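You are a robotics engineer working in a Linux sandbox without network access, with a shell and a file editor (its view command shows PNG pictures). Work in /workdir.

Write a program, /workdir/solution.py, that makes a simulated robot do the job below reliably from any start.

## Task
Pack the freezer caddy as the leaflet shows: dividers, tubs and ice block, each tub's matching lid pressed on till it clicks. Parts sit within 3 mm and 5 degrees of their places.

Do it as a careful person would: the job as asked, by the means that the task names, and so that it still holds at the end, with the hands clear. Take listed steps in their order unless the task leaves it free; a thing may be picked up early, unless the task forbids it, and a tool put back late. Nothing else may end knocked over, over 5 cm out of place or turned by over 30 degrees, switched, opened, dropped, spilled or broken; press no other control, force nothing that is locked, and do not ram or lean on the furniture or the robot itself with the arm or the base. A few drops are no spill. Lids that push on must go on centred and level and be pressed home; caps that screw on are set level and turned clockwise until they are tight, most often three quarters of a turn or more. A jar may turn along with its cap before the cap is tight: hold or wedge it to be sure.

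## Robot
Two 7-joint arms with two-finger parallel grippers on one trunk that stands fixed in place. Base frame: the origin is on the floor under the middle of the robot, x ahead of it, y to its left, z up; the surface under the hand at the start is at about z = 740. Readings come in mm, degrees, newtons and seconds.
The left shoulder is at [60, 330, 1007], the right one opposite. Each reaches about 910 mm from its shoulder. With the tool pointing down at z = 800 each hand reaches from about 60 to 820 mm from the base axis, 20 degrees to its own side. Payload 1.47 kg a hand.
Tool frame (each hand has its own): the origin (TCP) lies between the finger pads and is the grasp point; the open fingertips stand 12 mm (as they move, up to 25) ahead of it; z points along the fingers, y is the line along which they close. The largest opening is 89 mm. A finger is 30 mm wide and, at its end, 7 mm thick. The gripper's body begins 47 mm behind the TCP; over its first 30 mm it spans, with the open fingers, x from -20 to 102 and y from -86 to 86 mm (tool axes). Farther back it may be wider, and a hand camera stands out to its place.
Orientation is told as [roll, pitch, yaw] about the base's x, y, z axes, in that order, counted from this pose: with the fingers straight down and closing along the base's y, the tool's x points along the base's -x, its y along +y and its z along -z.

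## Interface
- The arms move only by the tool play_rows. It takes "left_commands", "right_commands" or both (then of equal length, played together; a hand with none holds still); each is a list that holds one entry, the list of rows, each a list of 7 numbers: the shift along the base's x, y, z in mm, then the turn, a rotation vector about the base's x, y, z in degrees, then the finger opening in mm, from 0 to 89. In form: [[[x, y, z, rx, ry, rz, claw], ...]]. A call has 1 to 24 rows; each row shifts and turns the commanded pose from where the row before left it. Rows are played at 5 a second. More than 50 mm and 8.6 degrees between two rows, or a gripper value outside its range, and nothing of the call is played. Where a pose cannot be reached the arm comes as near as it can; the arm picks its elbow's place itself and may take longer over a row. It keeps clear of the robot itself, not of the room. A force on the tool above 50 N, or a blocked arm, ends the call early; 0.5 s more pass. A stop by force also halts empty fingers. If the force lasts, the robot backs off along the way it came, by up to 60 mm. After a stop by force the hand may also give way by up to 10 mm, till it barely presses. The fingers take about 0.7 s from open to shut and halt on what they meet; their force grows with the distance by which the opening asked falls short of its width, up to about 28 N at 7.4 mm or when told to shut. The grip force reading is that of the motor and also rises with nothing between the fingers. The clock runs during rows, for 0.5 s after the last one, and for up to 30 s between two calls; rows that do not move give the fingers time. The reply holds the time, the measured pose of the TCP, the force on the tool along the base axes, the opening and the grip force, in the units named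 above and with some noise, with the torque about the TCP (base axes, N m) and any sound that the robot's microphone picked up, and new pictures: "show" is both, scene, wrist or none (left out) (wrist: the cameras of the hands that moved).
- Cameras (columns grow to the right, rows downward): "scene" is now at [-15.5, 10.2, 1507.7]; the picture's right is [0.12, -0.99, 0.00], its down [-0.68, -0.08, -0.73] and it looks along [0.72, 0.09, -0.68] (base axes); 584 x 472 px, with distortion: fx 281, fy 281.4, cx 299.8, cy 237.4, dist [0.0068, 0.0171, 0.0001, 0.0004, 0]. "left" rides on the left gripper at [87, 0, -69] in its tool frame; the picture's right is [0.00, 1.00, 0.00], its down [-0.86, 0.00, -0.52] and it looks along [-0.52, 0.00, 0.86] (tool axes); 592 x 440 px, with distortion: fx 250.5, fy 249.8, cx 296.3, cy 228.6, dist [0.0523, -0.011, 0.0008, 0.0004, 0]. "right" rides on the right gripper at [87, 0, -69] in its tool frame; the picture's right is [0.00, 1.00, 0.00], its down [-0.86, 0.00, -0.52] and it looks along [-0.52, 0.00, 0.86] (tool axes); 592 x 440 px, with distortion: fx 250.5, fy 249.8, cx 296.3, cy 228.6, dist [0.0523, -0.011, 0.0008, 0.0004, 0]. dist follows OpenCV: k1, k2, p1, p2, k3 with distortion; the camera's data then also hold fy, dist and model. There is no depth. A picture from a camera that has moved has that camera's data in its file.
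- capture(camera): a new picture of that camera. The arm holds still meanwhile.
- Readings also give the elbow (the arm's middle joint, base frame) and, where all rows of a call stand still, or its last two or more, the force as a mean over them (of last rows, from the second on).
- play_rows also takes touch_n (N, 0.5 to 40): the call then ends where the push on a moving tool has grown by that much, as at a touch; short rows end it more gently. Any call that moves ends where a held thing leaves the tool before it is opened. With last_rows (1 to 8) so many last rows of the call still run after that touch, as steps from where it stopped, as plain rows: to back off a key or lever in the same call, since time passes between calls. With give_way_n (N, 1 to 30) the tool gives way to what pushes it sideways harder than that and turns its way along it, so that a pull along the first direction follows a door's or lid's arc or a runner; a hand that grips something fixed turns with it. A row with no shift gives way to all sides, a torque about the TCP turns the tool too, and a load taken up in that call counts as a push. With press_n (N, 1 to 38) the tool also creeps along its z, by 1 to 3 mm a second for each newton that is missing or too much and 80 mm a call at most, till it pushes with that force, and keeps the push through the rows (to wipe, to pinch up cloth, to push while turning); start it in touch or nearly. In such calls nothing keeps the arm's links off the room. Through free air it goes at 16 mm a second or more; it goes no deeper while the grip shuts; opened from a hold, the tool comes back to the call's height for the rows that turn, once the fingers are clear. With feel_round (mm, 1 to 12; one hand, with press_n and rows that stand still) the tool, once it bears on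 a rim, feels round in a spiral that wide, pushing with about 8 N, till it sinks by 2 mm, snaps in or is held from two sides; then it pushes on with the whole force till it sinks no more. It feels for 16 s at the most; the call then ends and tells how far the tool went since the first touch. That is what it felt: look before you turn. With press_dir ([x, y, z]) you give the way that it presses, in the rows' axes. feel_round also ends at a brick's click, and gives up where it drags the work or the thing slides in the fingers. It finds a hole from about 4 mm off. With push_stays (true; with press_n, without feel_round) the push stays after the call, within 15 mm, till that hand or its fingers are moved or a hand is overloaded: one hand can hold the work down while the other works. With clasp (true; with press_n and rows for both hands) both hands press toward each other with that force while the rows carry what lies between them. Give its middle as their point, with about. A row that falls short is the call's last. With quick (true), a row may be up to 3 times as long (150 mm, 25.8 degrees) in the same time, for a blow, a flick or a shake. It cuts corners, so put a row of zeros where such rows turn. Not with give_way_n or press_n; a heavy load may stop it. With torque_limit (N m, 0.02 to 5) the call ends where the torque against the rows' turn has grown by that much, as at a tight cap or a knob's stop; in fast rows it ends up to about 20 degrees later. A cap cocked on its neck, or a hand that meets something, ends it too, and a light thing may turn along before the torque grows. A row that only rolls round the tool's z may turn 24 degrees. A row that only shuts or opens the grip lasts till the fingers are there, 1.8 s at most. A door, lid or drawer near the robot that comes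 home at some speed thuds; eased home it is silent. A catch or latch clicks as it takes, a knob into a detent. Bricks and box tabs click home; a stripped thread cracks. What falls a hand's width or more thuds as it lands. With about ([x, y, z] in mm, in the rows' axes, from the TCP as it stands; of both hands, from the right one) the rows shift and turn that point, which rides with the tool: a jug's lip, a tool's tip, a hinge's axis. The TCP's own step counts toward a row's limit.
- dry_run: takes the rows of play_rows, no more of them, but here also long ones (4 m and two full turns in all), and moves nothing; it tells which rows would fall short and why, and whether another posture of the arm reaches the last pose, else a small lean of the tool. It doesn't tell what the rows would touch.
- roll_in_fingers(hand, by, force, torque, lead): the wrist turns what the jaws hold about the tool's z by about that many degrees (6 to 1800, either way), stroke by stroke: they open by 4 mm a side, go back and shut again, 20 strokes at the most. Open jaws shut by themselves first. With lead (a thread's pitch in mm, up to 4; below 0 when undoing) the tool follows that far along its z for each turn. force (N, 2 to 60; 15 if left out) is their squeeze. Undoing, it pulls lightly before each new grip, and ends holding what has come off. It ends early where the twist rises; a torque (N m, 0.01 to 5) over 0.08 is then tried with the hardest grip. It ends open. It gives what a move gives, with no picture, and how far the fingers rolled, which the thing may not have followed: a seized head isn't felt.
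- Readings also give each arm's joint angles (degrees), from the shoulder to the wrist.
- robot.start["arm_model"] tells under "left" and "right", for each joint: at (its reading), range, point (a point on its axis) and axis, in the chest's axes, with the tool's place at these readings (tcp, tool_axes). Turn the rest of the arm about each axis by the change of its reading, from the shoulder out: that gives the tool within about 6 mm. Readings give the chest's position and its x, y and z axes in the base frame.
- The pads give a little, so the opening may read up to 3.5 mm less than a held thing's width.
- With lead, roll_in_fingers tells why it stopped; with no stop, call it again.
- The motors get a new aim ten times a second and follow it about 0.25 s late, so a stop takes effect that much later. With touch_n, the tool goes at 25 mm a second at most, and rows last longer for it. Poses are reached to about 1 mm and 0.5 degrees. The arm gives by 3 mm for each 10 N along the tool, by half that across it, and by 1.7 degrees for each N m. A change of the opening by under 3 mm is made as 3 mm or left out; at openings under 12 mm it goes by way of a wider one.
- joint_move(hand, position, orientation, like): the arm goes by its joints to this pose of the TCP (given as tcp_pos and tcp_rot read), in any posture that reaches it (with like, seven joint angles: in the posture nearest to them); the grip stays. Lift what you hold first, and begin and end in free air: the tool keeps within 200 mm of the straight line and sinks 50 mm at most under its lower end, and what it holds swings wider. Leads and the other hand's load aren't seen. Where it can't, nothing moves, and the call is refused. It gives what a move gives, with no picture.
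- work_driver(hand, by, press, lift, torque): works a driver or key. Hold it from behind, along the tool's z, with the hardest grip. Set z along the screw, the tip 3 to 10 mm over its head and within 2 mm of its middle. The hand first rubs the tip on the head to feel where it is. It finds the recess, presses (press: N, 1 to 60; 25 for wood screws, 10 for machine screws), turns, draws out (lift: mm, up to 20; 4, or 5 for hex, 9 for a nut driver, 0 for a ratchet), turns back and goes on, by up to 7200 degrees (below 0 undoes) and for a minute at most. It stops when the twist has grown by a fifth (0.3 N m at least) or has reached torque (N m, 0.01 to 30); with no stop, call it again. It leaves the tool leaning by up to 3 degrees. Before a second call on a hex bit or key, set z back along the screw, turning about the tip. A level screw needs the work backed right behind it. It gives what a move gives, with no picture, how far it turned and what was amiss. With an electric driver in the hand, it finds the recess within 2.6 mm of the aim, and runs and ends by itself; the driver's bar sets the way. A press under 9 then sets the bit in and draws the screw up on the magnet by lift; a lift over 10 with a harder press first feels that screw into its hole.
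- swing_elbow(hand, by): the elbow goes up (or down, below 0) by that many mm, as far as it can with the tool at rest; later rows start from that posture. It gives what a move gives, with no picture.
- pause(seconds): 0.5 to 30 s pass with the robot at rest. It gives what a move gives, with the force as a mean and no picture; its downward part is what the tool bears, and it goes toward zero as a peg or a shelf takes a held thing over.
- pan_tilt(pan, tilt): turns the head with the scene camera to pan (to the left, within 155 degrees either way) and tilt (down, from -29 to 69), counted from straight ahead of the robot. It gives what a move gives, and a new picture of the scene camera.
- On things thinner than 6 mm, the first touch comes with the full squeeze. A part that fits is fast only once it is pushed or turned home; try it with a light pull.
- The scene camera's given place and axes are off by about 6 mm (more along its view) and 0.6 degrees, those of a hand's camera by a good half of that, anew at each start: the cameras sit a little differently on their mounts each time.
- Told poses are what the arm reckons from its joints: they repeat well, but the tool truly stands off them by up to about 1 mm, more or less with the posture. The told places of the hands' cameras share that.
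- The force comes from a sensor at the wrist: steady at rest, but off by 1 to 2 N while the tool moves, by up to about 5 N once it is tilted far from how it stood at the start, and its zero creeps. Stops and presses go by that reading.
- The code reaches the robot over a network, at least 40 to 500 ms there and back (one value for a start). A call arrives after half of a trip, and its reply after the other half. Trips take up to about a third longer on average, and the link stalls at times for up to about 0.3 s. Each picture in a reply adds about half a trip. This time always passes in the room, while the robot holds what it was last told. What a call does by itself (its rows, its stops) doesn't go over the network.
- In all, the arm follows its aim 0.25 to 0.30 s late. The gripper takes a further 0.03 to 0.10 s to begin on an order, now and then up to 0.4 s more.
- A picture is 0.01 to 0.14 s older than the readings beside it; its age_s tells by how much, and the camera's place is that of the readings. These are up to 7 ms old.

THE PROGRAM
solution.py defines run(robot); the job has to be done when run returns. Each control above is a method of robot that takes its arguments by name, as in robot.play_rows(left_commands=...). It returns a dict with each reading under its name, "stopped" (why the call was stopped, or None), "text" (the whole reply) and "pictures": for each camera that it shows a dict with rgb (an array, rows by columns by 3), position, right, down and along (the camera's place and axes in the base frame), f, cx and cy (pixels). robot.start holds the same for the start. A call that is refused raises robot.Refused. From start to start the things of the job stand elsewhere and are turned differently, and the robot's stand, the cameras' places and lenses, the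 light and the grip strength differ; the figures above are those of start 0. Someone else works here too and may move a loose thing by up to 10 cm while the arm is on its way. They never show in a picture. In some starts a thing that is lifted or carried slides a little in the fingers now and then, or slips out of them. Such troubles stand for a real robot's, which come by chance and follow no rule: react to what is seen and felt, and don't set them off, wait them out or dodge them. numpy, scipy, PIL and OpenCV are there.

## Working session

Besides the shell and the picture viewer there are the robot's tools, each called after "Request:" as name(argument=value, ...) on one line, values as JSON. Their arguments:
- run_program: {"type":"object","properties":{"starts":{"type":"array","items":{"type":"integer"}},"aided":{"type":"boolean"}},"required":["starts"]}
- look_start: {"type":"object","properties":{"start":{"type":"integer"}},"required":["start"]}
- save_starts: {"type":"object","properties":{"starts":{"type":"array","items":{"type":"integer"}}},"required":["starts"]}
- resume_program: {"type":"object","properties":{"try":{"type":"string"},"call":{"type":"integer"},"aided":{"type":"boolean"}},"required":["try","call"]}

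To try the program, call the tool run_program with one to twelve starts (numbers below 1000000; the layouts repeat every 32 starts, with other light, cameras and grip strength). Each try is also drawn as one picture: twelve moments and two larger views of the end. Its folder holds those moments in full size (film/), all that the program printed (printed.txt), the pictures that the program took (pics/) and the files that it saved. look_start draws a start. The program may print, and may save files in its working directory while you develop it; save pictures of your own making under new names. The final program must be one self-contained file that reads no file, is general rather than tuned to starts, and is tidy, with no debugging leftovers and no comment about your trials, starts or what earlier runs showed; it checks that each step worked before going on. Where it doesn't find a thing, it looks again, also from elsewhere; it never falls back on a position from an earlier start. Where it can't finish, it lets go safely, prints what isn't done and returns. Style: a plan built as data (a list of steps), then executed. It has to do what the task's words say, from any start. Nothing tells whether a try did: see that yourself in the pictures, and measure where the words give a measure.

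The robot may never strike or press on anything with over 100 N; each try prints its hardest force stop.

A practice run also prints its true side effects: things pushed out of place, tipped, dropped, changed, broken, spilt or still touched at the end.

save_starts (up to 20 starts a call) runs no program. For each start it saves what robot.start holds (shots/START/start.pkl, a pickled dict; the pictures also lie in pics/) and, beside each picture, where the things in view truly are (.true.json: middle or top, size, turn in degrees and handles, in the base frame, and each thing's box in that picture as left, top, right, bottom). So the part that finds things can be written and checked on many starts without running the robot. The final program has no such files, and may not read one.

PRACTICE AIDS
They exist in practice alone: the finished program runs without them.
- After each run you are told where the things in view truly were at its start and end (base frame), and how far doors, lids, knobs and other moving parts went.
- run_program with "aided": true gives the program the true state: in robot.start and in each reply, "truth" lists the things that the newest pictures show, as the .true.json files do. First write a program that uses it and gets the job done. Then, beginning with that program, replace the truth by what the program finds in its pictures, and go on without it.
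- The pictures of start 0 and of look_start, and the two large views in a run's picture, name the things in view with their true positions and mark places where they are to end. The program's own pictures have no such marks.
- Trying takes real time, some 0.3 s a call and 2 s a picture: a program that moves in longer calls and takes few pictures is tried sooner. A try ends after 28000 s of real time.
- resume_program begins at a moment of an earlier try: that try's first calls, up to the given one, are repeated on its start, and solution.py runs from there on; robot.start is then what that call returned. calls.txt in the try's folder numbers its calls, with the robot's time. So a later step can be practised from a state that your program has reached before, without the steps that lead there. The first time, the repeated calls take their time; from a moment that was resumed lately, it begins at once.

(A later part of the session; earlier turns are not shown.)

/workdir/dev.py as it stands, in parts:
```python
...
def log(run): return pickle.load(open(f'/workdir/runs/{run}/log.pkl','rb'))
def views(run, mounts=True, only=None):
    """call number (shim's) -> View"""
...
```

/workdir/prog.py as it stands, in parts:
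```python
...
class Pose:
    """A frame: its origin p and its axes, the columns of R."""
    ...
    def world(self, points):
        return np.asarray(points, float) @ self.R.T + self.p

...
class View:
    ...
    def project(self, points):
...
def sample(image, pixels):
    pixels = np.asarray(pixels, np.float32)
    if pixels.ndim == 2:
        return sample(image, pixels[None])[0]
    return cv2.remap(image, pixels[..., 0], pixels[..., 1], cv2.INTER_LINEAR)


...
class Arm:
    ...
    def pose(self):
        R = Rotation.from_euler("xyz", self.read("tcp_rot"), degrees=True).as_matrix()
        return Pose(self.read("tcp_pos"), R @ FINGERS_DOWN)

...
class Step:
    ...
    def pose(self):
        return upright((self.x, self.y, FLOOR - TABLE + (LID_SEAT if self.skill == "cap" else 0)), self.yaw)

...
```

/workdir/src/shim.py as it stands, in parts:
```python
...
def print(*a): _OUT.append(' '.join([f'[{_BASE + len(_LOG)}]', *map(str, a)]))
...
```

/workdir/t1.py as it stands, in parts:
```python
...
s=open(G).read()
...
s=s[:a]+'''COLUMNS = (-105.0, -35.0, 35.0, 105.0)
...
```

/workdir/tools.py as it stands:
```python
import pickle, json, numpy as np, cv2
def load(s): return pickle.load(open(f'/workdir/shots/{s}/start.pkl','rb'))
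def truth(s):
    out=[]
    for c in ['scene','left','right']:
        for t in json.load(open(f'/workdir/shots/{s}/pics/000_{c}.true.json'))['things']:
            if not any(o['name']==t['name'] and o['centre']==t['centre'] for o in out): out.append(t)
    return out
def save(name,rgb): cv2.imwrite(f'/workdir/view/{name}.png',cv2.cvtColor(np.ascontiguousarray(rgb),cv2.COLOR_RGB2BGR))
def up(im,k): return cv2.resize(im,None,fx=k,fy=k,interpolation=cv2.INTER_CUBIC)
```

```bash
cd /workdir && python3 - <<'E'
from dev import *
L=log('032_start51')
for i in range(613,619):
    n,k,e=L[i]
    print(i+1,n,{a:b for a,b in k.items() if 'commands' not in a},len(k.get('left_commands',[[]])[0]),e.get('left_tcp_pos'),e.get('left_ft_force'),e.get('left_finger_gap'),e.get('stopped'))
print(L[617][2]['text'])
print(L[617][1])
E
grep -h "met something beside" runs/02[89]*/out.txt runs/03*/out.txt | cut -c1-150
```

```text
614 play_rows {} 0 [370.0, 380.7, 999.9] [1.2, 1.0, -0.8] 88.7 None
615 play_rows {} 10 [514.3, 267.1, 842.9] [1.1, 1.2, -0.6] 88.7 None
616 capture {'camera': 'left'} 0 None None None None
617 play_rows {} 6 [574.4, 256.6, 840.6] [1.0, 1.0, -0.7] 35.5 None
618 play_rows {'touch_n': 5} 5 [574.9, 256.4, 826.6] [1.1, 1.1, -0.5] 35.5 stopped in row 5 (left hand): the force on the tool changed by as much as was asked; the commanded pose now lies on the row's line, as far along as the tool got
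619 play_rows {} 14 [369.6, 380.2, 999.8] [1.1, 1.0, -0.9] 35.5 None
time: 1093.8
left_tcp_pos: [574.9, 256.4, 826.6]
left_tcp_rot: [0.2, -0.1, 169.9]
left_ft_force: [1.1, 1.1, -0.5]
left_torque: [-0.17, 0.18, 0.0]
left_finger_gap: 35.5
left_grasp_force: 0.1
left_joint angles: [17.3, 20.3, -9.7, 115.6, 5.0, 44.5, -5.5]
left_elbow: [205.9, 293.9, 1263.9]
right_tcp_pos: [369.2, -379.7, 999.2]
right_tcp_rot: [-0.1, -0.3, -135.0]
right_ft_force: [0.2, -0.2, -0.1]
right_torque: [0.06, 0.04, 0.01]
right_finger_gap: 0.0
right_grasp_force: 22.7
right_joint angles: [-0.7, -32.3, -6.9, 140.8, -4.1, 71.6, -50.2]
right_elbow: [-53.0, -334.9, 1283.1]
left joints allow a turn about the tool's z of: [180.0, -210.0]
chest position: [-0.0, -0.2, 1006.9]
chest axes: [[1.0, 0.0, 0.0], [0.0, 1.0, 0.0], [0.0, 0.0, 1.0]]
head pan, tilt: [-0.1, 52.2]
stopped in row 5 (left hand): the force on the tool changed by as much as was asked; the commanded pose now lies on the row's line, as far along as the tool got
{'left_commands': [[[0.019958095523634256, -0.03488444064646501, -3.4109091660529884, 0.01793560331034117, -0.013353416371903484, -0.0009932384061236066, 36.0], [0.019958095523634256, -0.03488444064646501, -3.4109091660529884, 0.017935371822425553, -0.013353727288614404, -0.0009932384061074645, 36.0], [0.019958095523747943, -0.03488444064646501, -3.4109091660529884, 0.01793514032912021, -0.01335403820131227, -0.000993238406132037, 36.0], [0.019958095523634256, -0.03488444064646501, -3.4109091660529884, 0.01793490883042514, -0.01335434910999709, -0.0009932384061306057, 36.0], [0.0, 0.0, 0.0, 0.0, 0.0, 8.074845503178023e-16, 36.0]]], 'touch_n': 5}
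[235] Trouble with the red lid at -105, 35 mm from the caddy's middle: the fingers met something beside the red lid
[276] Trouble with the red lid at -105, 35 mm from the caddy's middle: the fingers met something beside the red lid
[328] Trouble with the red lid at -35, 35 mm from the caddy's middle: the fingers met something beside the red lid
[489] Trouble with the yellow lid at 35, -35 mm from the caddy's middle: the fingers met something beside the yellow lid
[618] Trouble with the ice block at 105, -35 mm from the caddy's middle: the fingers met something beside the ice block
```

```bash
cd /workdir && grep -l "met something beside" runs/02[89]*/out.txt runs/03*/out.txt; python3 - <<'E'
from dev import *
import re,glob
for f in sorted(glob.glob('runs/02[89]*/out.txt')+glob.glob('runs/03*/out.txt')):
    for l in open(f):
        if 'met something beside' in l:
            i=int(re.match(r'\[(\d+)\]',l)[1])-1
            L=log(f.split('/')[1]); n,k,e=L[i]; side='left' if 'left_commands' in k else 'right'
            rows=np.array(k[side+'_commands'][0]); p=L[i-1][2]
            print(f.split('/')[1],i+1,'from',p[side+'_tcp_pos'],'by %.1f'%rows[:,2].sum(),'to',e[side+'_tcp_pos'],p[side+'_ft_force'],e[side+'_ft_force'],e['stopped'][:20],len(rows))
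E
grep -h "Trouble with" runs/02[89]*/out.txt runs/03*/out.txt | sed 's/.*middle: //' | sed 's/row [0-9]*/row N/' | cut -c1-70 | sort | uniq -c | sort -rn
```

```text
runs/028_start49/out.txt
runs/029_start59/out.txt
runs/030_start74/out.txt
runs/030_start76/out.txt
runs/032_start51/out.txt
028_start49 235 from [583.4, -155.3, 784.3] by -16.5 to [584.2, -155.9, 776.2] [0.4, -0.3, -0.1] [0.2, 0.0, 1.0] stopped in row 6 (le 6
029_start59 276 from [708.5, -302.9, 782.7] by -16.3 to [709.0, -302.9, 773.6] [0.3, 0.2, 0.5] [0.1, 0.0, 1.3] stopped in row 6 (ri 6
030_start74 328 from [578.6, -274.2, 785.5] by -16.6 to [579.8, -274.2, 775.7] [0.0, 0.2, 0.1] [-0.5, -0.2, 1.0] stopped in row 6 (ri 6
030_start76 489 from [557.4, -272.9, 782.7] by -16.3 to [558.1, -272.6, 769.5] [-0.1, -0.6, 0.5] [-0.8, -1.2, 1.6] stopped in row 6 (ri 6
032_start51 618 from [574.4, 256.6, 840.6] by -13.6 to [574.9, 256.4, 826.6] [1.0, 1.0, -0.7] [1.1, 1.1, -0.5] stopped in row 5 (le 5
     14 the left arm was stopped in row N (left hand): the held thing left the
      8 the yellow lid cannot be gripped as it lies
      6 the right arm was stopped in row N (right hand): the held thing left t
      4 the spinach tub is not where it was
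      3 the yellow lid is not where it was
      3 the tomato tub is not where it was
      3 the ice block is not where it was
      3 the fingers met something beside the red lid
      2 the right fingers shut to 63 mm instead of 60 mm
      2 the green lid is not where it was
      2 the broth tub is not where it was
      1 the short divider does not lie in the fingers as it should
      1 the short divider does not go into its place
      1 the right fingers shut to 48 mm instead of 60 mm
      1 the long divider does not lie in the fingers as it should
      1 the long divider does not go into its place
      1 the fingers met something beside the yellow lid
      1 the fingers met something beside the ice block
```

Request:
look_start(start=51)

```text
time: 0.0
left_tcp_pos: [414.1, 205.8, 1022.4]
left_tcp_rot: [-0.1, 0.0, 0.0]
left_ft_force: [0.0, 0.0, 0.0]
left_torque: [0.0, 0.0, 0.0]
left_finger_gap: 88.7
left_grasp_force: 0.1
left_joint angles: [38.0, -20.8, -16.1, 127.6, -5.9, 72.5, -155.3]
left_elbow: [24.3, 376.0, 1299.0]
right_tcp_pos: [439.3, -146.6, 1056.4]
right_tcp_rot: [0.0, -0.1, 0.0]
right_ft_force: [0.0, 0.0, 0.0]
right_torque: [0.0, 0.0, 0.0]
right_finger_gap: 88.7
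right_grasp_force: 0.0
right_joint angles: [86.7, -20.2, -51.8, 113.9, -16.0, 79.2, -140.3]
right_elbow: [96.9, -403.1, 1293.0]
chest position: [-0.0, -0.2, 1006.9]
chest axes: [[1.0, 0.0004, 0.0], [-0.0004, 1.0, 0.0], [0.0, 0.0, 1.0]]
head pan, tilt: [-0.1, 52.2]
pictures: runs/033_start51/pics/000_scene.png, runs/033_start51/pics/000_right.png, runs/033_start51/pics/000_left.png
```

```bash
cd /workdir && cat src/b_vision.py
```

```text
# ---------------------------------------------------------------- pictures

HUES = {"red": (5, 17), "yellow": (42, 13), "green": (103, 34), "teal": (176, 27), "blue": (215, 13)}


class View:
    """A picture of a hand's camera, with the camera's corrected place."""

    def __init__(self, picture, tool, gap, mount=np.zeros(6), white=np.ones(3)):
        self.rgb = picture["rgb"].astype(np.float32) / np.float32(white)
        self.K = np.array([[picture["f"], 0, picture["cx"]],
                           [0, picture.get("fy", picture["f"]), picture["cy"]], [0, 0, 1.0]])
        self.dist = np.array(picture.get("dist", np.zeros(5)), float)
        u, _, vt = np.linalg.svd(np.c_[picture["right"], picture["down"], picture["along"]])
        self.told = Pose(picture["position"], u @ vt)
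        self.tool, self.gap = tool, gap
        self.maps = {}
        self.remount(mount)

    def remount(self, mount):
        self.camera = self.told.nudged(mount)
        self.free = np.zeros(self.rgb.shape[:2], np.uint8)
        self.free[3:-3, 3:-3] = 1
        self.free = self.without([self.tool.world(hull) for hull in gripper_hulls(self.gap)])

    def without(self, hulls):
        """The mask of usable pixels, less those that the convex hulls cover."""
        covered = np.zeros_like(self.free)
        for hull in filter(len, map(self.in_front, hulls)):
            cv2.fillConvexPoly(covered, cv2.convexHull(np.int32(np.round(self.project(hull)))), 1)
        return self.free & (1 - cv2.dilate(covered, np.ones((7, 7), np.uint8)))

    def in_front(self, hull, nearest=15.0):
        """The part of a convex hull that lies before the camera."""
        depth = self.camera.local(hull)[:, 2:] - nearest
        front = depth[:, 0] > 0
        a, depth_a, b, depth_b = hull[front, None], depth[front, None], hull[~front], depth[~front]
        return np.r_[hull[front], ((a * depth_b - b * depth_a) / (depth_b - depth_a)).reshape(-1, 3)]

    def project(self, points):
        q = self.camera.local(points)
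        xy = q[..., :2] / np.maximum(q[..., 2:], 1e-3)
        k1, k2, p1, p2, k3 = self.dist
        r = np.minimum((xy * xy).sum(-1), 3.0)
        x, y = np.clip(xy[..., 0], -20, 20), np.clip(xy[..., 1], -20, 20)
        gain = 1 + r * (k1 + r * (k2 + r * k3))
        return np.stack([self.K[0, 0] * (x * gain + 2 * p1 * x * y + p2 * (r + 2 * x * x)) + self.K[0, 2],
                         self.K[1, 1] * (y * gain + 2 * p2 * x * y + p1 * (r + 2 * y * y)) + self.K[1, 2]], -1)

    def channel(self, name):
        """A map in which things of that colour stand out; "white" is brightness."""
        if name not in self.maps:
            r, g, b = cv2.split(cv2.GaussianBlur(self.rgb, (0, 0), 0.7))
            self.maps[name] = {"red": lambda: r - (g + b) / 2, "yellow": lambda: (r + g) / 2 - b,
                               "green": lambda: 1.5 * (g - 0.35 * r - 0.65 * b),
                               "teal": lambda: np.minimum(g, b) - r, "blue": lambda: b - (r + g) / 2,
                               "white": lambda: 80 * np.log((r + g + b) / 3 + 20)}[name]()
        return self.maps[name]

    @cached_property
    def hsv(self):
        return cv2.split(cv2.cvtColor(cv2.GaussianBlur(self.rgb, (0, 0), 1.0), cv2.COLOR_RGB2HSV))

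    def coloured(self, name):
        """How surely each pixel has that colour, from 0 to 1."""
        hue, saturation, value = self.hsv
        middle, width = HUES[name]
        least = {"green": 0.1, "teal": 0.2}.get(name, 0.3)
        return (np.clip((width - np.abs(wrap(hue - middle))) / 4 + 0.5, 0, 1)
                * np.clip((saturation * value / (value + 5) - least) / 0.15, 0, 1)).astype(np.float32)

    def tinted(self, name):
        """How surely each pixel has at least a tint of that colour, as food has behind a tub's wall."""
        r, g, b = cv2.split(np.log(cv2.GaussianBlur(self.rgb, (0, 0), 1.2) + 12))
        green, warm = (tint - np.median(tint) for tint in (g - (r + b) / 2, r - b))
        tests = {"red": (-green - 0.055, warm / 4 + 0.02),
                 "yellow": (warm / 5 - 0.055, green + 0.01, warm / 2 - green),
                 "green": (green - 0.045, green - np.abs(warm) / 2 + 0.01)}[name]
        return np.clip(np.min(tests, 0) / 0.04 + 0.5, 0, 1)

    @cached_property
    def wood(self):
        """The pixels that show wood: a patch that is browner than a lid and far longer than a tub."""
        brown = np.uint8((self.tinted("yellow") > 0.3) & (self.hsv[0] < 36))
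        _, labels, boxes, _ = cv2.connectedComponentsWithStats(cv2.morphologyEx(brown, cv2.MORPH_OPEN, np.ones((3, 3))))
        return cv2.dilate(np.uint8((labels > 0) & (boxes[labels, 2:4].max(-1) > 230)), np.ones((7, 7), np.uint8))

    def bright_lines(self):
        """How surely each pixel lies on a thin bright line, from 0 to 1."""
        lines = cv2.morphologyEx(self.channel("white"), cv2.MORPH_TOPHAT, np.ones((9, 9), np.uint8))
        return np.clip((lines - 2) / 8, 0, 1)


def sample(image, pixels):
    pixels = np.asarray(pixels, np.float32)
    if pixels.ndim == 2:
        return sample(image, pixels[None])[0]
    return cv2.remap(image, pixels[..., 0], pixels[..., 1], cv2.INTER_LINEAR)


class Grid:
    """A level raster, on which pictures are laid out as seen from above."""

    def __init__(self, middle, reach, step):
        self.step, self.low = step, np.asarray(middle[:2], float) - reach
        self.xy = self.low + np.stack(np.meshgrid(*[np.arange(0, 2 * r, step) for r in np.broadcast_to(reach, 2)]), -1)

    def lay(self, view, image, z):
        """The image on the plane at height z, and where on that plane the view sees."""
        pixels = view.project(np.dstack([self.xy, np.full(self.xy.shape[:2], z)]))
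        return sample(image, pixels), sample(view.free, pixels) > 0

    def point(self, column, row, z):
        return np.r_[self.low + self.step * np.array([column, row]), z]


# ---------------------------------------------------------------- camera mounts

def texture_matches(views, half=14, search=10):
    """Pairs of views with the rays in which both see the same patches of the table."""
    grid = Grid(np.mean([view.tool.p for view in views], 0), 280, 1.2)
    layers = []
    for view in views:
        layer, seen = grid.lay(view, view.channel("white"), TABLE)
        inner = cv2.erode(np.uint8(seen), np.ones((2 * (half + search) + 1,) * 2, np.uint8), borderValue=0)
        layers.append((cv2.GaussianBlur(layer, (0, 0), 1.0) - cv2.GaussianBlur(layer, (0, 0), 6), inner > 0))
    matches, wide = [], half + search
    for a, b in itertools.combinations(range(len(views)), 2):
        pairs = []
        for i, j in 20 * np.argwhere((layers[a][1] & layers[b][1])[::20, ::20]):
            patch = layers[a][0][i - half:i + half + 1, j - half:j + half + 1]
            if patch.std() < 0.5:
                continue
            score = cv2.matchTemplate(layers[b][0][i - wide:i + wide + 1, j - wide:j + wide + 1],
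                                      patch, cv2.TM_CCOEFF_NORMED)
            _, best, _, (column, row) = cv2.minMaxLoc(score)
            if best < 0.8 or not 0 < min(column, row) <= max(column, row) < 2 * search:
                continue
            w = score[row - 1:row + 2, column - 1:column + 2]
            cross = (w[0, 0] + w[2, 2] - w[0, 2] - w[2, 0]) / 4
            bend = np.array([[w[1, 0] - 2 * best + w[1, 2], cross], [cross, w[0, 1] - 2 * best + w[2, 1]]])
            if np.linalg.eigvalsh(bend)[1] < -0.02:
                fine = np.linalg.solve(bend, [(w[1, 0] - w[1, 2]) / 2, (w[0, 1] - w[2, 1]) / 2])
                pairs.append((grid.point(j, i, TABLE),
                              grid.point(j + column - search + fine[0], i + row - search + fine[1], TABLE)))
        if pairs:
            here, there = np.array(pairs).transpose(1, 0, 2)
            matches.append((a, b, views[a].camera.local(here), views[b].camera.local(there)))
    return matches


def find_mount(views):
    """How the camera truly sits on the hand: the correction with which all views agree on the table."""
    def on_table(camera, rays):
        d = rays @ camera.R.T
        return camera.p[:2] + d[:, :2] * (TABLE - camera.p[2]) / d[:, 2:]

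    def misses(x):
        cameras = [view.told.nudged(x) for view in views]
        return np.concatenate([(on_table(cameras[a], here) - on_table(cameras[b], there)).ravel()
                               for a, b, here, there in matches] + [x / (8, 8, 12, 1, 1, 1)])

    mount = np.zeros(6)
    for scale in (1.5, 0.5):
        matches = texture_matches(views)
        if len(matches) < len(views):
            return None
        mount = least_squares(misses, mount, loss="cauchy", f_scale=scale).x
        for view in views:
            view.remount(mount)
    return mount if np.median(np.abs(misses(mount))) < 0.7 else None


# ---------------------------------------------------------------- outlines

@dataclass
class Edges:
    """Points on a thing's rounded edges, each between two faces with the normals side and top."""
    points: np.ndarray
    along: np.ndarray
    side: np.ndarray
    top: np.ndarray
    rounding: float
    colour: str
    window: tuple = ()          # the radius and height of a level disc that the points must be seen against

    def at(self, pose):
        along, side, top = (direction @ pose.R.T for direction in (self.along, self.side, self.top))
        return Edges(pose.world(self.points), along, side, top, self.rounding, self.colour)

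    def outline(self, eye):
        """The points that are on the outline as seen from eye, and their outward normals."""
        out = unit(np.cross(self.along, eye - self.points))
        out *= np.sign((out * (self.side + self.top)).sum(1))[:, None]
        on = ((out * self.side).sum(1) >= 0) & ((out * self.top).sum(1) >= -0.02)
        if self.window:
            rays = self.points - eye
            on &= np.hypot(*(eye + rays * (self.window[1] - eye[2]) / rays[:, 2:]).T[:2]) < self.window[0]
        inner = self.points - self.rounding * (self.side + self.top)
        return (inner + self.rounding * out)[on], self.along[on], out[on]


def box_edges(size, rounding, colour, pitch, margin=4.0, top_only=False):
    """The edges of a box that stands on the origin."""
    half, rows = np.array(size) / 2, []
    for k, (i, j) in enumerate(((1, 2), (0, 2), (0, 1))):
        reach = max(half[k] - margin, 0.0)
        for t, si, sj in itertools.product(np.linspace(-reach, reach, int(2 * reach / pitch) + 1), (-1, 1), (-1, 1)):
            if not top_only or (j == 2 and sj > 0):
                along, side, top = np.eye(3)[k], si * np.eye(3)[i], sj * np.eye(3)[j]
                rows.append((t * along + (side + top) * half + Z * half[2], along, side, top))
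    return Edges(*np.array(rows).transpose(1, 0, 2), rounding, colour)


def ring_edges(radius, levels, rounding, colour, window=(), count=64):
    """Level circles round the origin; each level is (z, 1 for a top edge, -1 for a foot, 0 for a bare disc)."""
    side = np.tile(circle(1, 0, count), (len(levels), 1))
    z, facing = np.repeat(np.array(levels, float), count, 0).T
    return Edges(radius * side + np.outer(z, Z), np.cross(Z, side), side, np.outer(facing, Z), rounding, colour, window)


@dataclass
class Fit:
    pose: Pose
    support: float              # the share of the outline in sight that lies on an edge
    count: int                  # the number of points on an edge
    witnesses: int              # the number of views that have a fair share of them
    change: np.ndarray          # the shift and turn from the guess
    doubt: np.ndarray           # how far these may be off

    def __bool__(self):
        return self.support > 0.55 and self.count > 15


def edge_points(view, free, edges, pose, reach):
    """Searches the picture across the outline; gives the edges found and the number of points in sight."""
    points, along, out = edges.outline(pose.local(view.camera.p))
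    if not len(points):
        return None, 0
    pixels = view.project(pose.world(points))
    tangent = unit(view.project(pose.world(points + 0.2 * along)) - pixels)
    normal = tangent[:, ::-1] * (1, -1)
    scale = ((view.project(pose.world(points + 0.2 * out)) - pixels) * normal).sum(1) / 0.2
    normal *= np.sign(scale)[:, None]
    seen = sample(free, pixels) > 0
    if not seen.any():
        return None, 0
    points, pixels, tangent, normal = points[seen], pixels[seen], tangent[seen], normal[seen]
    span = max(reach * np.median(np.abs(scale[seen])), 2.0)
    steps = np.arange(-np.ceil(span) - 1, np.ceil(span) + 1.1, 0.5)
    line = pixels[:, None] + normal[:, None] * steps[:, None]
    profile = sum(sample(view.channel(edges.colour), line + k * tangent[:, None]) for k in (-1.5, 0, 1.5)) / 3
    fall = (profile[:, :-4] - profile[:, 4:]) / 2 * (sample(free, line)[:, 2:-2] > 0)
    steps, rows = steps[2:-2], np.arange(len(points))
    best = np.clip((fall * np.exp(-0.5 * (steps / span) ** 2)).argmax(1), 1, len(steps) - 2)
    for _ in range(3):
        best = np.clip(best + np.argmax([fall[rows, best + k] for k in (-1, 0, 1)], 0) - 1, 1, len(steps) - 2)
    before, peak, after = (fall[rows, best + k] for k in (-1, 0, 1))
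    good = (peak > max(1.5, 0.2 * np.percentile(peak, 75))) & (peak >= before) & (peak >= after)
    offset = steps[best] + 0.25 * (before - after) / np.minimum(before - 2 * peak + after, -1e-6)
    return (view, points[good], (pixels + normal * offset[:, None])[good], normal[good]), len(points)


def fit_outline(views, shape, guess, freedom, reaches=(6, 3, 1.5), hiding=(), axes=None):
    """Moves a shape (a list of Edges) from the guess till its outline lies on the edges in the views.

    freedom tells how far the guess may be off along and about the axes (its own, if none are given).
    hiding lists the hulls of things that stand in front.
    """
    freedom, axes = np.array(freedom, float), axes or guess
    basis, offset = np.diag(freedom)[:, freedom > 0], axes.inverse() @ guess
    masks = [view.without(hiding) for view in views]

    def moved(x):
        return axes.nudged(basis @ x) @ offset

    def misses(x):
        pose = moved(x)
        return np.concatenate([((view.project(pose.world(points)) - pixels) * normal).sum(1)
                               for view, points, pixels, normal in found])

    x = np.zeros(basis.shape[1])
    for reach in reaches:
        results = [edge_points(view, mask, edges, moved(x), reach)
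                   for view, mask in zip(views, masks) for edges in shape]
        found = [result for result, count in results if count and len(result[1])]
        if sum(len(result[1]) for result in found) < 8:
            return Fit(guess, 0.0, 0, 0, 0 * freedom, freedom)
        for _ in range(5):
            miss = misses(x)
            slope = np.array([misses(x + 1e-3 * e) - miss for e in np.eye(len(x))]).T / 1e-3
            weight = 1 / (1 + (miss / max(0.5, 1.5 * np.median(np.abs(miss)))) ** 2)
            stiffness = slope.T @ (slope * weight[:, None]) + np.eye(len(x))
            x = x - np.linalg.solve(stiffness, slope.T @ (weight * miss) + x)
    hits = Counter(itertools.compress([view for view, points, _, _ in found for _ in points], np.abs(misses(x)) < 1.2))
    count = sum(hits.values())
    doubt = np.sqrt(np.diag(basis @ np.linalg.inv(stiffness) @ basis.T))
    support, witnesses = count / sum(n for _, n in results), sum(n > 15 for n in hits.values())
    return Fit(moved(x), support, count, witnesses, basis @ x, doubt)
```

```bash
cd /workdir && cat src/c_ways.py src/e_pinches.py
```

```text
# ---------------------------------------------------------------- parts that may lie any way up

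def coloured_body(kind):
    """Points whose hull shows the part's colour from every side."""
    if kind in TUBS.values():
        return np.r_[circle(21.5, 1.5), circle(25.8, 44.5)]
    if kind is ICE:
        rounding = 7 * unit(corners((-1, 0, 1), (-1, 0, 1), (-1, 0, 1)))
        return (corners((-21, 21), (-21, 21), (7, 49))[:, None] + rounding).reshape(-1, 3)
    return kind.hull() * (1 if kind.period else (0.98, 0.98, 1))


def evidence(view, kind, known):
    """1 where a pixel has the part's colour, -0.5 where not, and 0 where a known thing may account for it."""
    mask = view.tinted(kind.colour) if kind in TUBS.values() else view.coloured(kind.colour)
    alike = [thing.hull() for thing in known if thing.kind.colour in (kind.colour, "any")]
    return np.float32((1.5 * mask * (1 - view.wood) - 0.5) * view.without(alike))


def sightings(views, kind, known, middle, reach):
    """The points at which the views best agree on a patch of the part's colour that no known thing accounts for."""
    grid, maps = Grid(middle, reach, 4.0), [np.maximum(evidence(view, kind, known), 0) for view in views]
    heights, scores = np.arange(TABLE + 4, TABLE + 115, 10), []
    for z in heights:
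        layers, seen = zip(*[grid.lay(view, image, z) for view, image in zip(views, maps)])
        layer = np.sum(layers, 0) / np.maximum(np.sum(seen, 0), 2.5, dtype=np.float32)
        scores.append(cv2.GaussianBlur(layer, (0, 0), 3.5) - cv2.GaussianBlur(layer, (0, 0), 20))
    best, level, points = np.max(scores, 0), np.argmax(scores, 0), []
    while len(points) < 3 and best.max() > 0.06:
        row, column = np.unravel_index(best.argmax(), best.shape)
        points.append(grid.point(column, row, heights[level[row, column]]))
        print("   sighting", kind.name, points[-1], "%.2f" % best.max()) #DBG
        cv2.circle(best, (int(column), int(row)), 18, -1.0, -1)
    return points


def covered(views, maps, points):
    """The sum and the mean of the evidence that the hull of the points covers in the views."""
    total, area = 0.0, 1.0
    for view, image in zip(views, maps):
        pixels = np.clip(view.project(points), -300, 900)
        low, high = np.maximum(pixels.min(0).astype(int) - 1, 0), np.maximum(pixels.max(0).astype(int) + 3, 0)
        part = image[low[1]:high[1], low[0]:high[0]]
        if part.size:
            inside = np.zeros(part.shape, np.uint8)
            cv2.fillConvexPoly(inside, cv2.convexHull(np.int32((pixels - low) * 16)), 255, cv2.LINE_AA, 4)
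            total += float((part * inside).sum())
            area += float(inside[part != 0].sum())
    return total / 255, total / area


def fit_silhouette(views, kind, point, known):
    """The pose near the point in which the part best covers a patch of its colour, if the two are alike.

    A divider among others is partly hidden, so it also has to keep out of the table and the things around.
    """
    maps, body = [evidence(view, kind, known) for view in views], coloured_body(kind)
    middle = body.mean(0)
    scale = np.r_[4, 4, 4, 8, [8 * min(1, 70 / kind.size[0])] * 2]

    plate = corners(np.linspace(-0.48, 0.48, 29), (0,), np.linspace(-0.45, 0.45, 9)) * kind.size
    near = [thing for thing in known if thing.distance(point) < kind.size[0] / 2 + 30]

    def overlap(points):
        depths = [TABLE + 2 - points[:, 2]] + [1.5 - thing.distance(points) for thing in near]
        return np.clip(np.max(depths, 0), 0, 3).mean()

    def loss(pose):
        clash = 3000 * overlap(pose.world(plate)) if kind in DIVIDERS else 0
        return clash - covered(views, maps, pose.world(body - middle))[0]

    def refined(pose, size, tries):
        options = {"initial_simplex": size * np.eye(7, 6, -1), "maxfev": tries, "xatol": 0.02, "fatol": 1}
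        x = minimize(lambda x: loss(pose.nudged(x * scale)), np.zeros(6), method="Nelder-Mead", options=options).x
        return pose.nudged(x * scale)

    starts = [Pose(point, turn(Z * yaw) @ turn(Y * pitch) @ turn(X * roll))
              for yaw in range(0, 360, 15) for pitch in (-20, 0, 20) for roll in range(0, 181, 30)]
    first, second = sorted([refined(pose, 2, 150) for pose in sorted(starts, key=loss)[:60:6]], key=loss)[:2]
    pose = min([refined(refined(pose, 1.5, 300), 0.4, 250)
                for pose in (first, first @ Pose(R=turn(X * 180)), second)], key=loss)
    total, mean = covered(views, maps, pose.world(body - middle))
    with_margin = covered(views, maps, pose.world(body - middle + 12 * unit(body - middle)))[0]
    print("   silhouette %.2f %.2f" % (mean, with_margin / max(total, 1)), pose.p, "%.0f" % lean(pose.R[:, 2])) #DBG
    alike = mean > 0.3 and with_margin < (1.3 if kind in DIVIDERS else 0.9) * total
    return pose @ Pose(-middle) if alike and TABLE - 5 < pose.p[2] < HIGH else None


def right_way_round(views, kind, pose):
    """Of the poses with the same silhouette, the one in which the part's mark shows where it should.

    The marks are the ice block's cap, the shadow within a lid's skirt and a divider's notches.
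    """
    turns, channel = [0 * X, 180 * X], kind.colour
    if kind is ICE:
        turns, facing = turns + [90 * X, -90 * X, 90 * Y, -90 * Y], Z
        mark, beside = circle(3, 58), circle(18, 56)
    elif kind in LIDS.values():
        channel, facing = "white", -Z
        mark, beside = circle(25.5), circle(18.5)
    else:
        xs, zs = ((-70, 0, 70), (22, 27, 32)) if kind is LONG else ((0,), (4, 9, 14))
        facing, mark = None, corners(np.add.outer(xs, np.arange(-5, 6)).ravel(), (0,), zs)
        beside = mark * (1, 1, -1) + 36 * Z

    def contrast(pose):
        seen = [view for view in views if facing is None or unit(pose.local(view.camera.p) - mark[0]) @ facing > 0.3]
        steps = [np.subtract(*[sample(view.channel(channel), view.project(pose.world(points))).mean()
                               for points in (beside, mark)]) for view in seen]
        return (np.median(steps) if steps else 7.0) + pose.R[2, 2] * (4 if kind in DIVIDERS else 1)

    middle = Pose(coloured_body(kind).mean(0))
    poses = [pose @ middle @ Pose(R=turn(vector)) @ middle.inverse() for vector in turns]
    print("   marks", np.array([contrast(p) for p in poses])) #DBG
    return max(poses, key=contrast)


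def sharpened(views, kind, pose, known):
    """The silhouette's pose, refined by the part's edges.

    Round parts are also tried upright, since a pale tub shows little more than the top of its food.
    A divider's narrow faces are dark, so it looks thinner than it is.
    """
    shape = [box_edges((kind.size[0], 1.2, 36), 0.1, kind.colour, 3, 3)] if kind in DIVIDERS else kind.shape
    guesses, freedom, least = [pose], (3, 3, 3, 6, 4, 4 * bool(kind.period)), 0.4
    if kind in TUBS.values():
        guesses += [Pose(pose.world(Z * 28) - Z * height) for height in (28, 40)]
        freedom, least = (4, 4, 6, 10, 10, 0), 0.7
    if kind in LIDS.values():
        guesses.append(Pose(pose.world(Z * 6) - Z * 6))
    alike = [thing.hull() for thing in known if kind in DIVIDERS and thing.kind in DIVIDERS]
    fits = [fit_outline(views, shape, guess, freedom, (2 * freedom[2], 4, 2, 1.5), alike) for guess in guesses]
    fit = max(fits, key=lambda fit: fit.count * (fit.support > least))
    print("   outline", fit.change, "%.2f" % fit.support, fit.count, fit.witnesses) #DBG
    return fit.pose if fit.support > least and fit.witnesses > 2 else pose


def find_stray(views, kind, point, known):
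    """The part that lies near the point in whatever way, or None."""
    nearer = sightings(views, kind, known, point, 80)
    pose = nearer and fit_silhouette(views, kind, nearer[0], known)
    if not pose:
        return None
    pose = sharpened(views, kind, pose, known)
    if kind not in TUBS.values():
        pose = right_way_round(views, kind, pose)
    if lean(pose.R[:, 2]) < (3.5 if kind in LIDS.values() else 8) and pose.p[2] < FLOOR + 5:
        fit = refit(views, Thing(kind, upright([*pose.p[:2], TABLE + 2], pose.yaw)), 4, rise=3)
        print("   level", fit.pose.p, "%.2f" % fit.support, fit.count) #DBG
        if fit.support > 0.7 and fit.pose.p[2] < FLOOR + 1.5:
            pose = upright([*fit.pose.p[:2], TABLE if fit.pose.p[2] < TABLE + 2 else FLOOR], fit.pose.yaw)
    return Thing(kind, pose)


# ---------------------------------------------------------------- grips for parts that have fallen

MEETING_POINT = np.array([440.0, 0.0, 1000.0])
COLLISION = 3.4                 # the room_cost of fingers that pass within 1.5 mm of something


@dataclass
class Pinch:
    """A grip from any side."""
    hold: Pose                  # the tool's pose in the thing's frame
    width: float
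    depth: float                # of the fingertips beyond the line along which they close
    cost: float
    stands_it_up: bool          # whether the thing can be set upright on the table from this grip


def pinch_lines(kind):
    """Lines along which the fingers can close on a part: the middle, direction and length of each."""
    if kind in DIVIDERS:
        xs = np.linspace(-145, 145, 13) if kind is LONG else np.linspace(-78, 78, 9)
        return [((x, 0, z), across, width) for x in xs for z, across, width in ((18, Z, 36), (9, Y, 4), (27, Y, 4))]
    if kind is CADDY:
        return [(middle, Y, 4) for middle in corners((-105, -35, 35, 105), (-72, 72), (30,))]
    if kind is ICE:
        return [((*shift * np.cross(Z, across)[:2], z), across, 56)
                for z in (18, 46) for across in (X, Y) for shift in (-18, 0, 18)]
    levels = ((6, 60),) if kind in LIDS.values() else ((16, 50), (46, 54))
    return [((0, 0, z), across, width) for z, width in levels for across in circle(1)[:12]]


@lru_cache(maxsize=None)
def pinches(kind):
    options = []
    for middle, across, width in pinch_lines(kind):
        for angle, side, depth in itertools.product(range(0, 360, 15), (1, -1), (1.2, 4.5, 10)):
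            ahead = turn(across * angle) @ (Y if across[2] else Z)
            slant = abs(ahead[0]) * (kind in DIVIDERS)
            if slant < 0.6:
                axes = np.c_[np.cross(side * across, ahead), side * across, ahead]
                hold = Pose(middle + ahead * (depth - 15 * slant - fingertip(width)), axes)
                overhang = max(0.0, abs(middle[0]) + 12 - kind.size[0] / 2) * (kind in DIVIDERS)
                cost = (10 - depth) / 6 + 2 * slant + np.hypot(*middle[:2]) / 100 + overhang * (1 + 20 * slant) / 6
                options.append(Pinch(hold, width, depth, cost,
                                     lean(-ahead) < 35 and hold.world(gripper_points(width))[:, 2].min() > 1))
    return options


@lru_cache(maxsize=None)
def gripper_cloud(width):
    """Points all through the open gripper and its camera, in the tool frame."""
    hulls = gripper_hulls(opening_for(width)) + [corners((20, 104), (-48, 48), (-47, -90))]
    return np.concatenate([np.linspace(a, b, 6) for hull in hulls for a, b in itertools.combinations(hull, 2)])


@dataclass
class Handover:
    """The second hand's grip, and the thing's pose in the air as that hand takes it."""
    pinch: Pinch
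    pose: Pose
    cost: float


def plan_handover(giver, first, taker, kind):
    """The easiest way to pass a part from the first grip to one that stands it up, or None."""
    taken, seconds, options = cKDTree(first.hold.world(gripper_cloud(first.width))), [], []
    for second in pinches(kind):
        if second.stands_it_up and first.hold.R[:, 2] @ second.hold.R[:, 2] < 0.7:
            room = taken.query(second.hold.world(gripper_cloud(second.width)), distance_upper_bound=15)[0].min()
            if room > 5:
                seconds.append((second.cost + (max(0.0, 15 - room) / 6) ** 2, second))
    for cost, second in sorted(seconds, key=lambda entry: entry[0])[:40]:
        apart = second.hold.R[:, 2] - first.hold.R[:, 2]
        facing = Rotation.align_vectors([Y * giver.sign], [unit(apart)])[0].as_matrix()
        for angle in range(0, 360, 15):
            pose = Pose(MEETING_POINT, turn(Y * angle) @ facing) @ Pose(-(first.hold.p + second.hold.p) / 2)
            tools = (giver, pose @ first.hold), (taker, pose @ second.hold)
            strain = sum(3 * arm.strain(tool) + (lean(-tool.R[:, 2]) / 60) ** 2 for arm, tool in tools)
            dangle = max(0.0, HIGH + 20 - pose.world(kind.hull())[:, 2].min()) / 15
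            options.append(Handover(second, pose, cost + strain + dangle ** 2))
    return min(options, key=lambda option: option.cost, default=None)


@dataclass
class Rescue:
    """A way to pick up a thing however it lies."""
    thing: Thing
    pose: Pose                  # the thing's, once it has settled between the pads
    arm: Arm
    pinch: Pinch
    cost: float
    blockers: list              # what has to be moved out of the fingers' way first
    cramped: bool               # whether something that cannot be moved is in their way
    handover: Handover = None


def rescue_options(arms, thing, fixed, movable, failed):
    """All pinches from above. failed lists the tool poses at which the fingers have met something or missed."""
    floor = np.clip(thing.hull()[:, 2].min() - 1, TABLE, FLOOR)
    for pinch in pinches(thing.kind):
        for roll in (0, -6, 6) if pinch.width < 10 else (0,):
            pose = thing.pose @ Pose(R=turn(X * roll))
            tool, points = pose @ pinch.hold, gripper_points(pinch.width)
            if lean(-tool.R[:, 2]) < 62:
                crowding = room_cost(tool, points, fixed)
                rooms = [room_cost(tool, points, [other]) for other in movable]
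                cost = (pinch.cost + (lean(-tool.R[:, 2]) / 25) ** 2 + (roll / 4) ** 2 + 2 * (not pinch.stands_it_up)
                        + crowding + 8 * (crowding > COLLISION) + sum(min(room, COLLISION) for room in rooms)
                        + 2 * max(0.0, floor - tool.world(points)[:, 2].min())
                        + 5 * sum(np.linalg.norm(other.p - tool.p) < 15 and abs(other.R[:, 1] @ tool.R[:, 1]) > 0.94
                                  for other in failed))
                blockers = [other for other, room in zip(movable, rooms) if room > COLLISION]
                for arm in arms:
                    yield Rescue(thing, pose, arm, pinch, cost + reach_cost(arm, tool), blockers, crowding > COLLISION)


def plan_rescue(arms, thing, fixed, movable, failed):
    """The easiest way to pick up a thing, with a handover if the first grip cannot stand it up."""
    plans = []
    for plan in sorted(rescue_options(arms, thing, fixed, movable, failed), key=lambda plan: plan.cost)[:8]:
        if not plan.pinch.stands_it_up:
            plan.handover = plan_handover(plan.arm, plan.pinch, plan.arm.body.other(plan.arm), thing.kind)
            plan.cost += plan.handover.cost / 2 if plan.handover else np.inf
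        if plan.cost < 35:
            plans.append(plan)
    if not plans:
        raise Trouble(f"the {thing.kind.name} cannot be gripped as it lies")
    print("   rescue costs", np.array([plan.cost for plan in plans])) #DBG
    return min(plans, key=lambda plan: plan.cost)


def way_out(points, shifts, margins):
    """Of the shifts, the one that best keeps the points clear of each thing by the margin given for it."""
    def crowding(shift):
        return sum(max(0.0, margin - thing.distance(points + shift).min()) ** 2 / margin
                   for thing, margin in margins.items())

    return min(shifts, key=lambda shift: crowding(shift) + np.linalg.norm(shift) / 10)


def free_spot(load, obstacles):
    """A pose on the bare table before the robot in which the load can be put down."""
    frames = []
    for x, y, yaw in itertools.product((360, 420), range(-240, 301, 60), range(0, 360, 15)):
        R = turn(Z * yaw) @ load.lay
        hull = load.kind.hull() @ R.T
        pose = Pose(np.array([x, y, TABLE]) - [*hull.mean(0)[:2], hull[:, 2].min()], R)
        middle = np.r_[pose.world(load.kind.hull()).mean(0)[:2], TABLE + 5]
        spine = middle + np.outer(np.linspace(-0.5, 0.5, 9), R[:, 0] * (1, 1, 0)) * load.kind.size[0]
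        room = min(thing.distance(spine).min() for thing in obstacles)
        frames.append((pose, (max(0.0, 80 - room) / 25) ** 2 + abs(y) / 400))
    return best_frame(load.arm, load.width, load.grasp, Pose(), frames, obstacles)[1]
```

View /workdir/runs/033_start51/pics/000_scene.png

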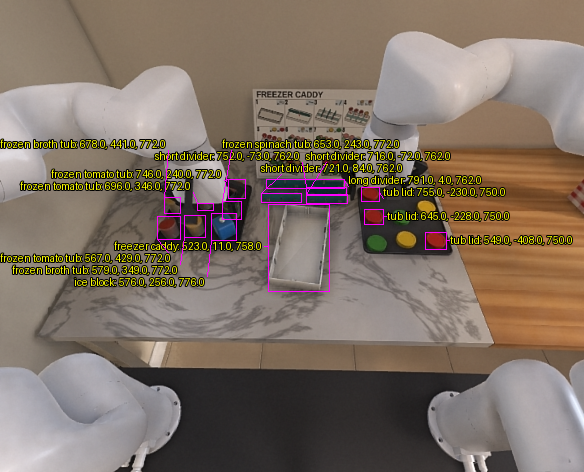

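View /workdir/runs/033_start51/pics/000_right.png

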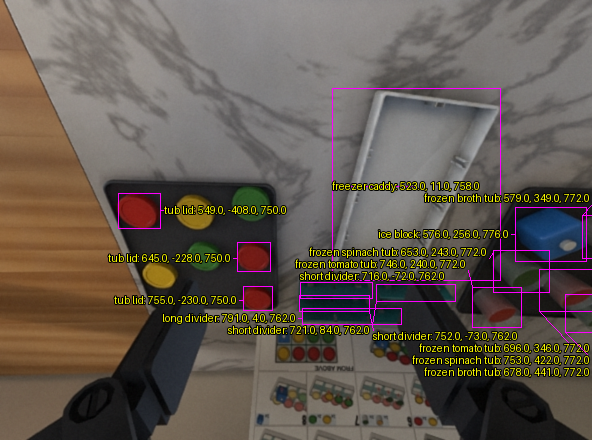

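```bash
cd /workdir && ls view | head -80; ls runs | head -12
```

```text
a.png
b.png
c.png
g0.png
g1.png
g2.png
g3.png
003_start0
004_start0
004_start1
005_start0
006_start0
007_start0
007_start13
007_start21
007_start24
007_start5
007_start8
008_start0
```

```bash
cd /workdir && python3 - <<'E'
from dev import *
# leaflet from the hand cameras' survey views of a recent run, rectified on the leaflet's plane
import pickle
run='032_start121'
V=views(run,only=list(range(40,140)))
S=pickle.load(open(f'runs/{run}/states.pkl','rb'))
st=[s for s in S.values() if s['leaflet']][0]
name,size,_,_,p,R=st['leaflet']; pose=Pose(p,R)
u,v=np.meshgrid(np.linspace(215,-215,1290),np.linspace(-165,165,990))
pts=pose.world(np.dstack([u,v,np.full(u.shape,10.0)]))
best=[]
for n,w in V.items():
    px=w.project(pts); seen=sample(w.free,px)>0
    best.append((seen.mean(),n,px))
best.sort(key=lambda e:-e[0]); print([(round(a,2),n) for a,n,_ in best[:6]])
_,n,px=best[0]
save('a',np.uint8(np.clip(sample(V[n].rgb,px),0,255)))
E
```

```text
[(np.float64(0.26), 65), (np.float64(0.26), 67), (np.float64(0.26), 58), (np.float64(0.21), 63), (np.float64(0.19), 56), (np.float64(0.16), 69)]
```

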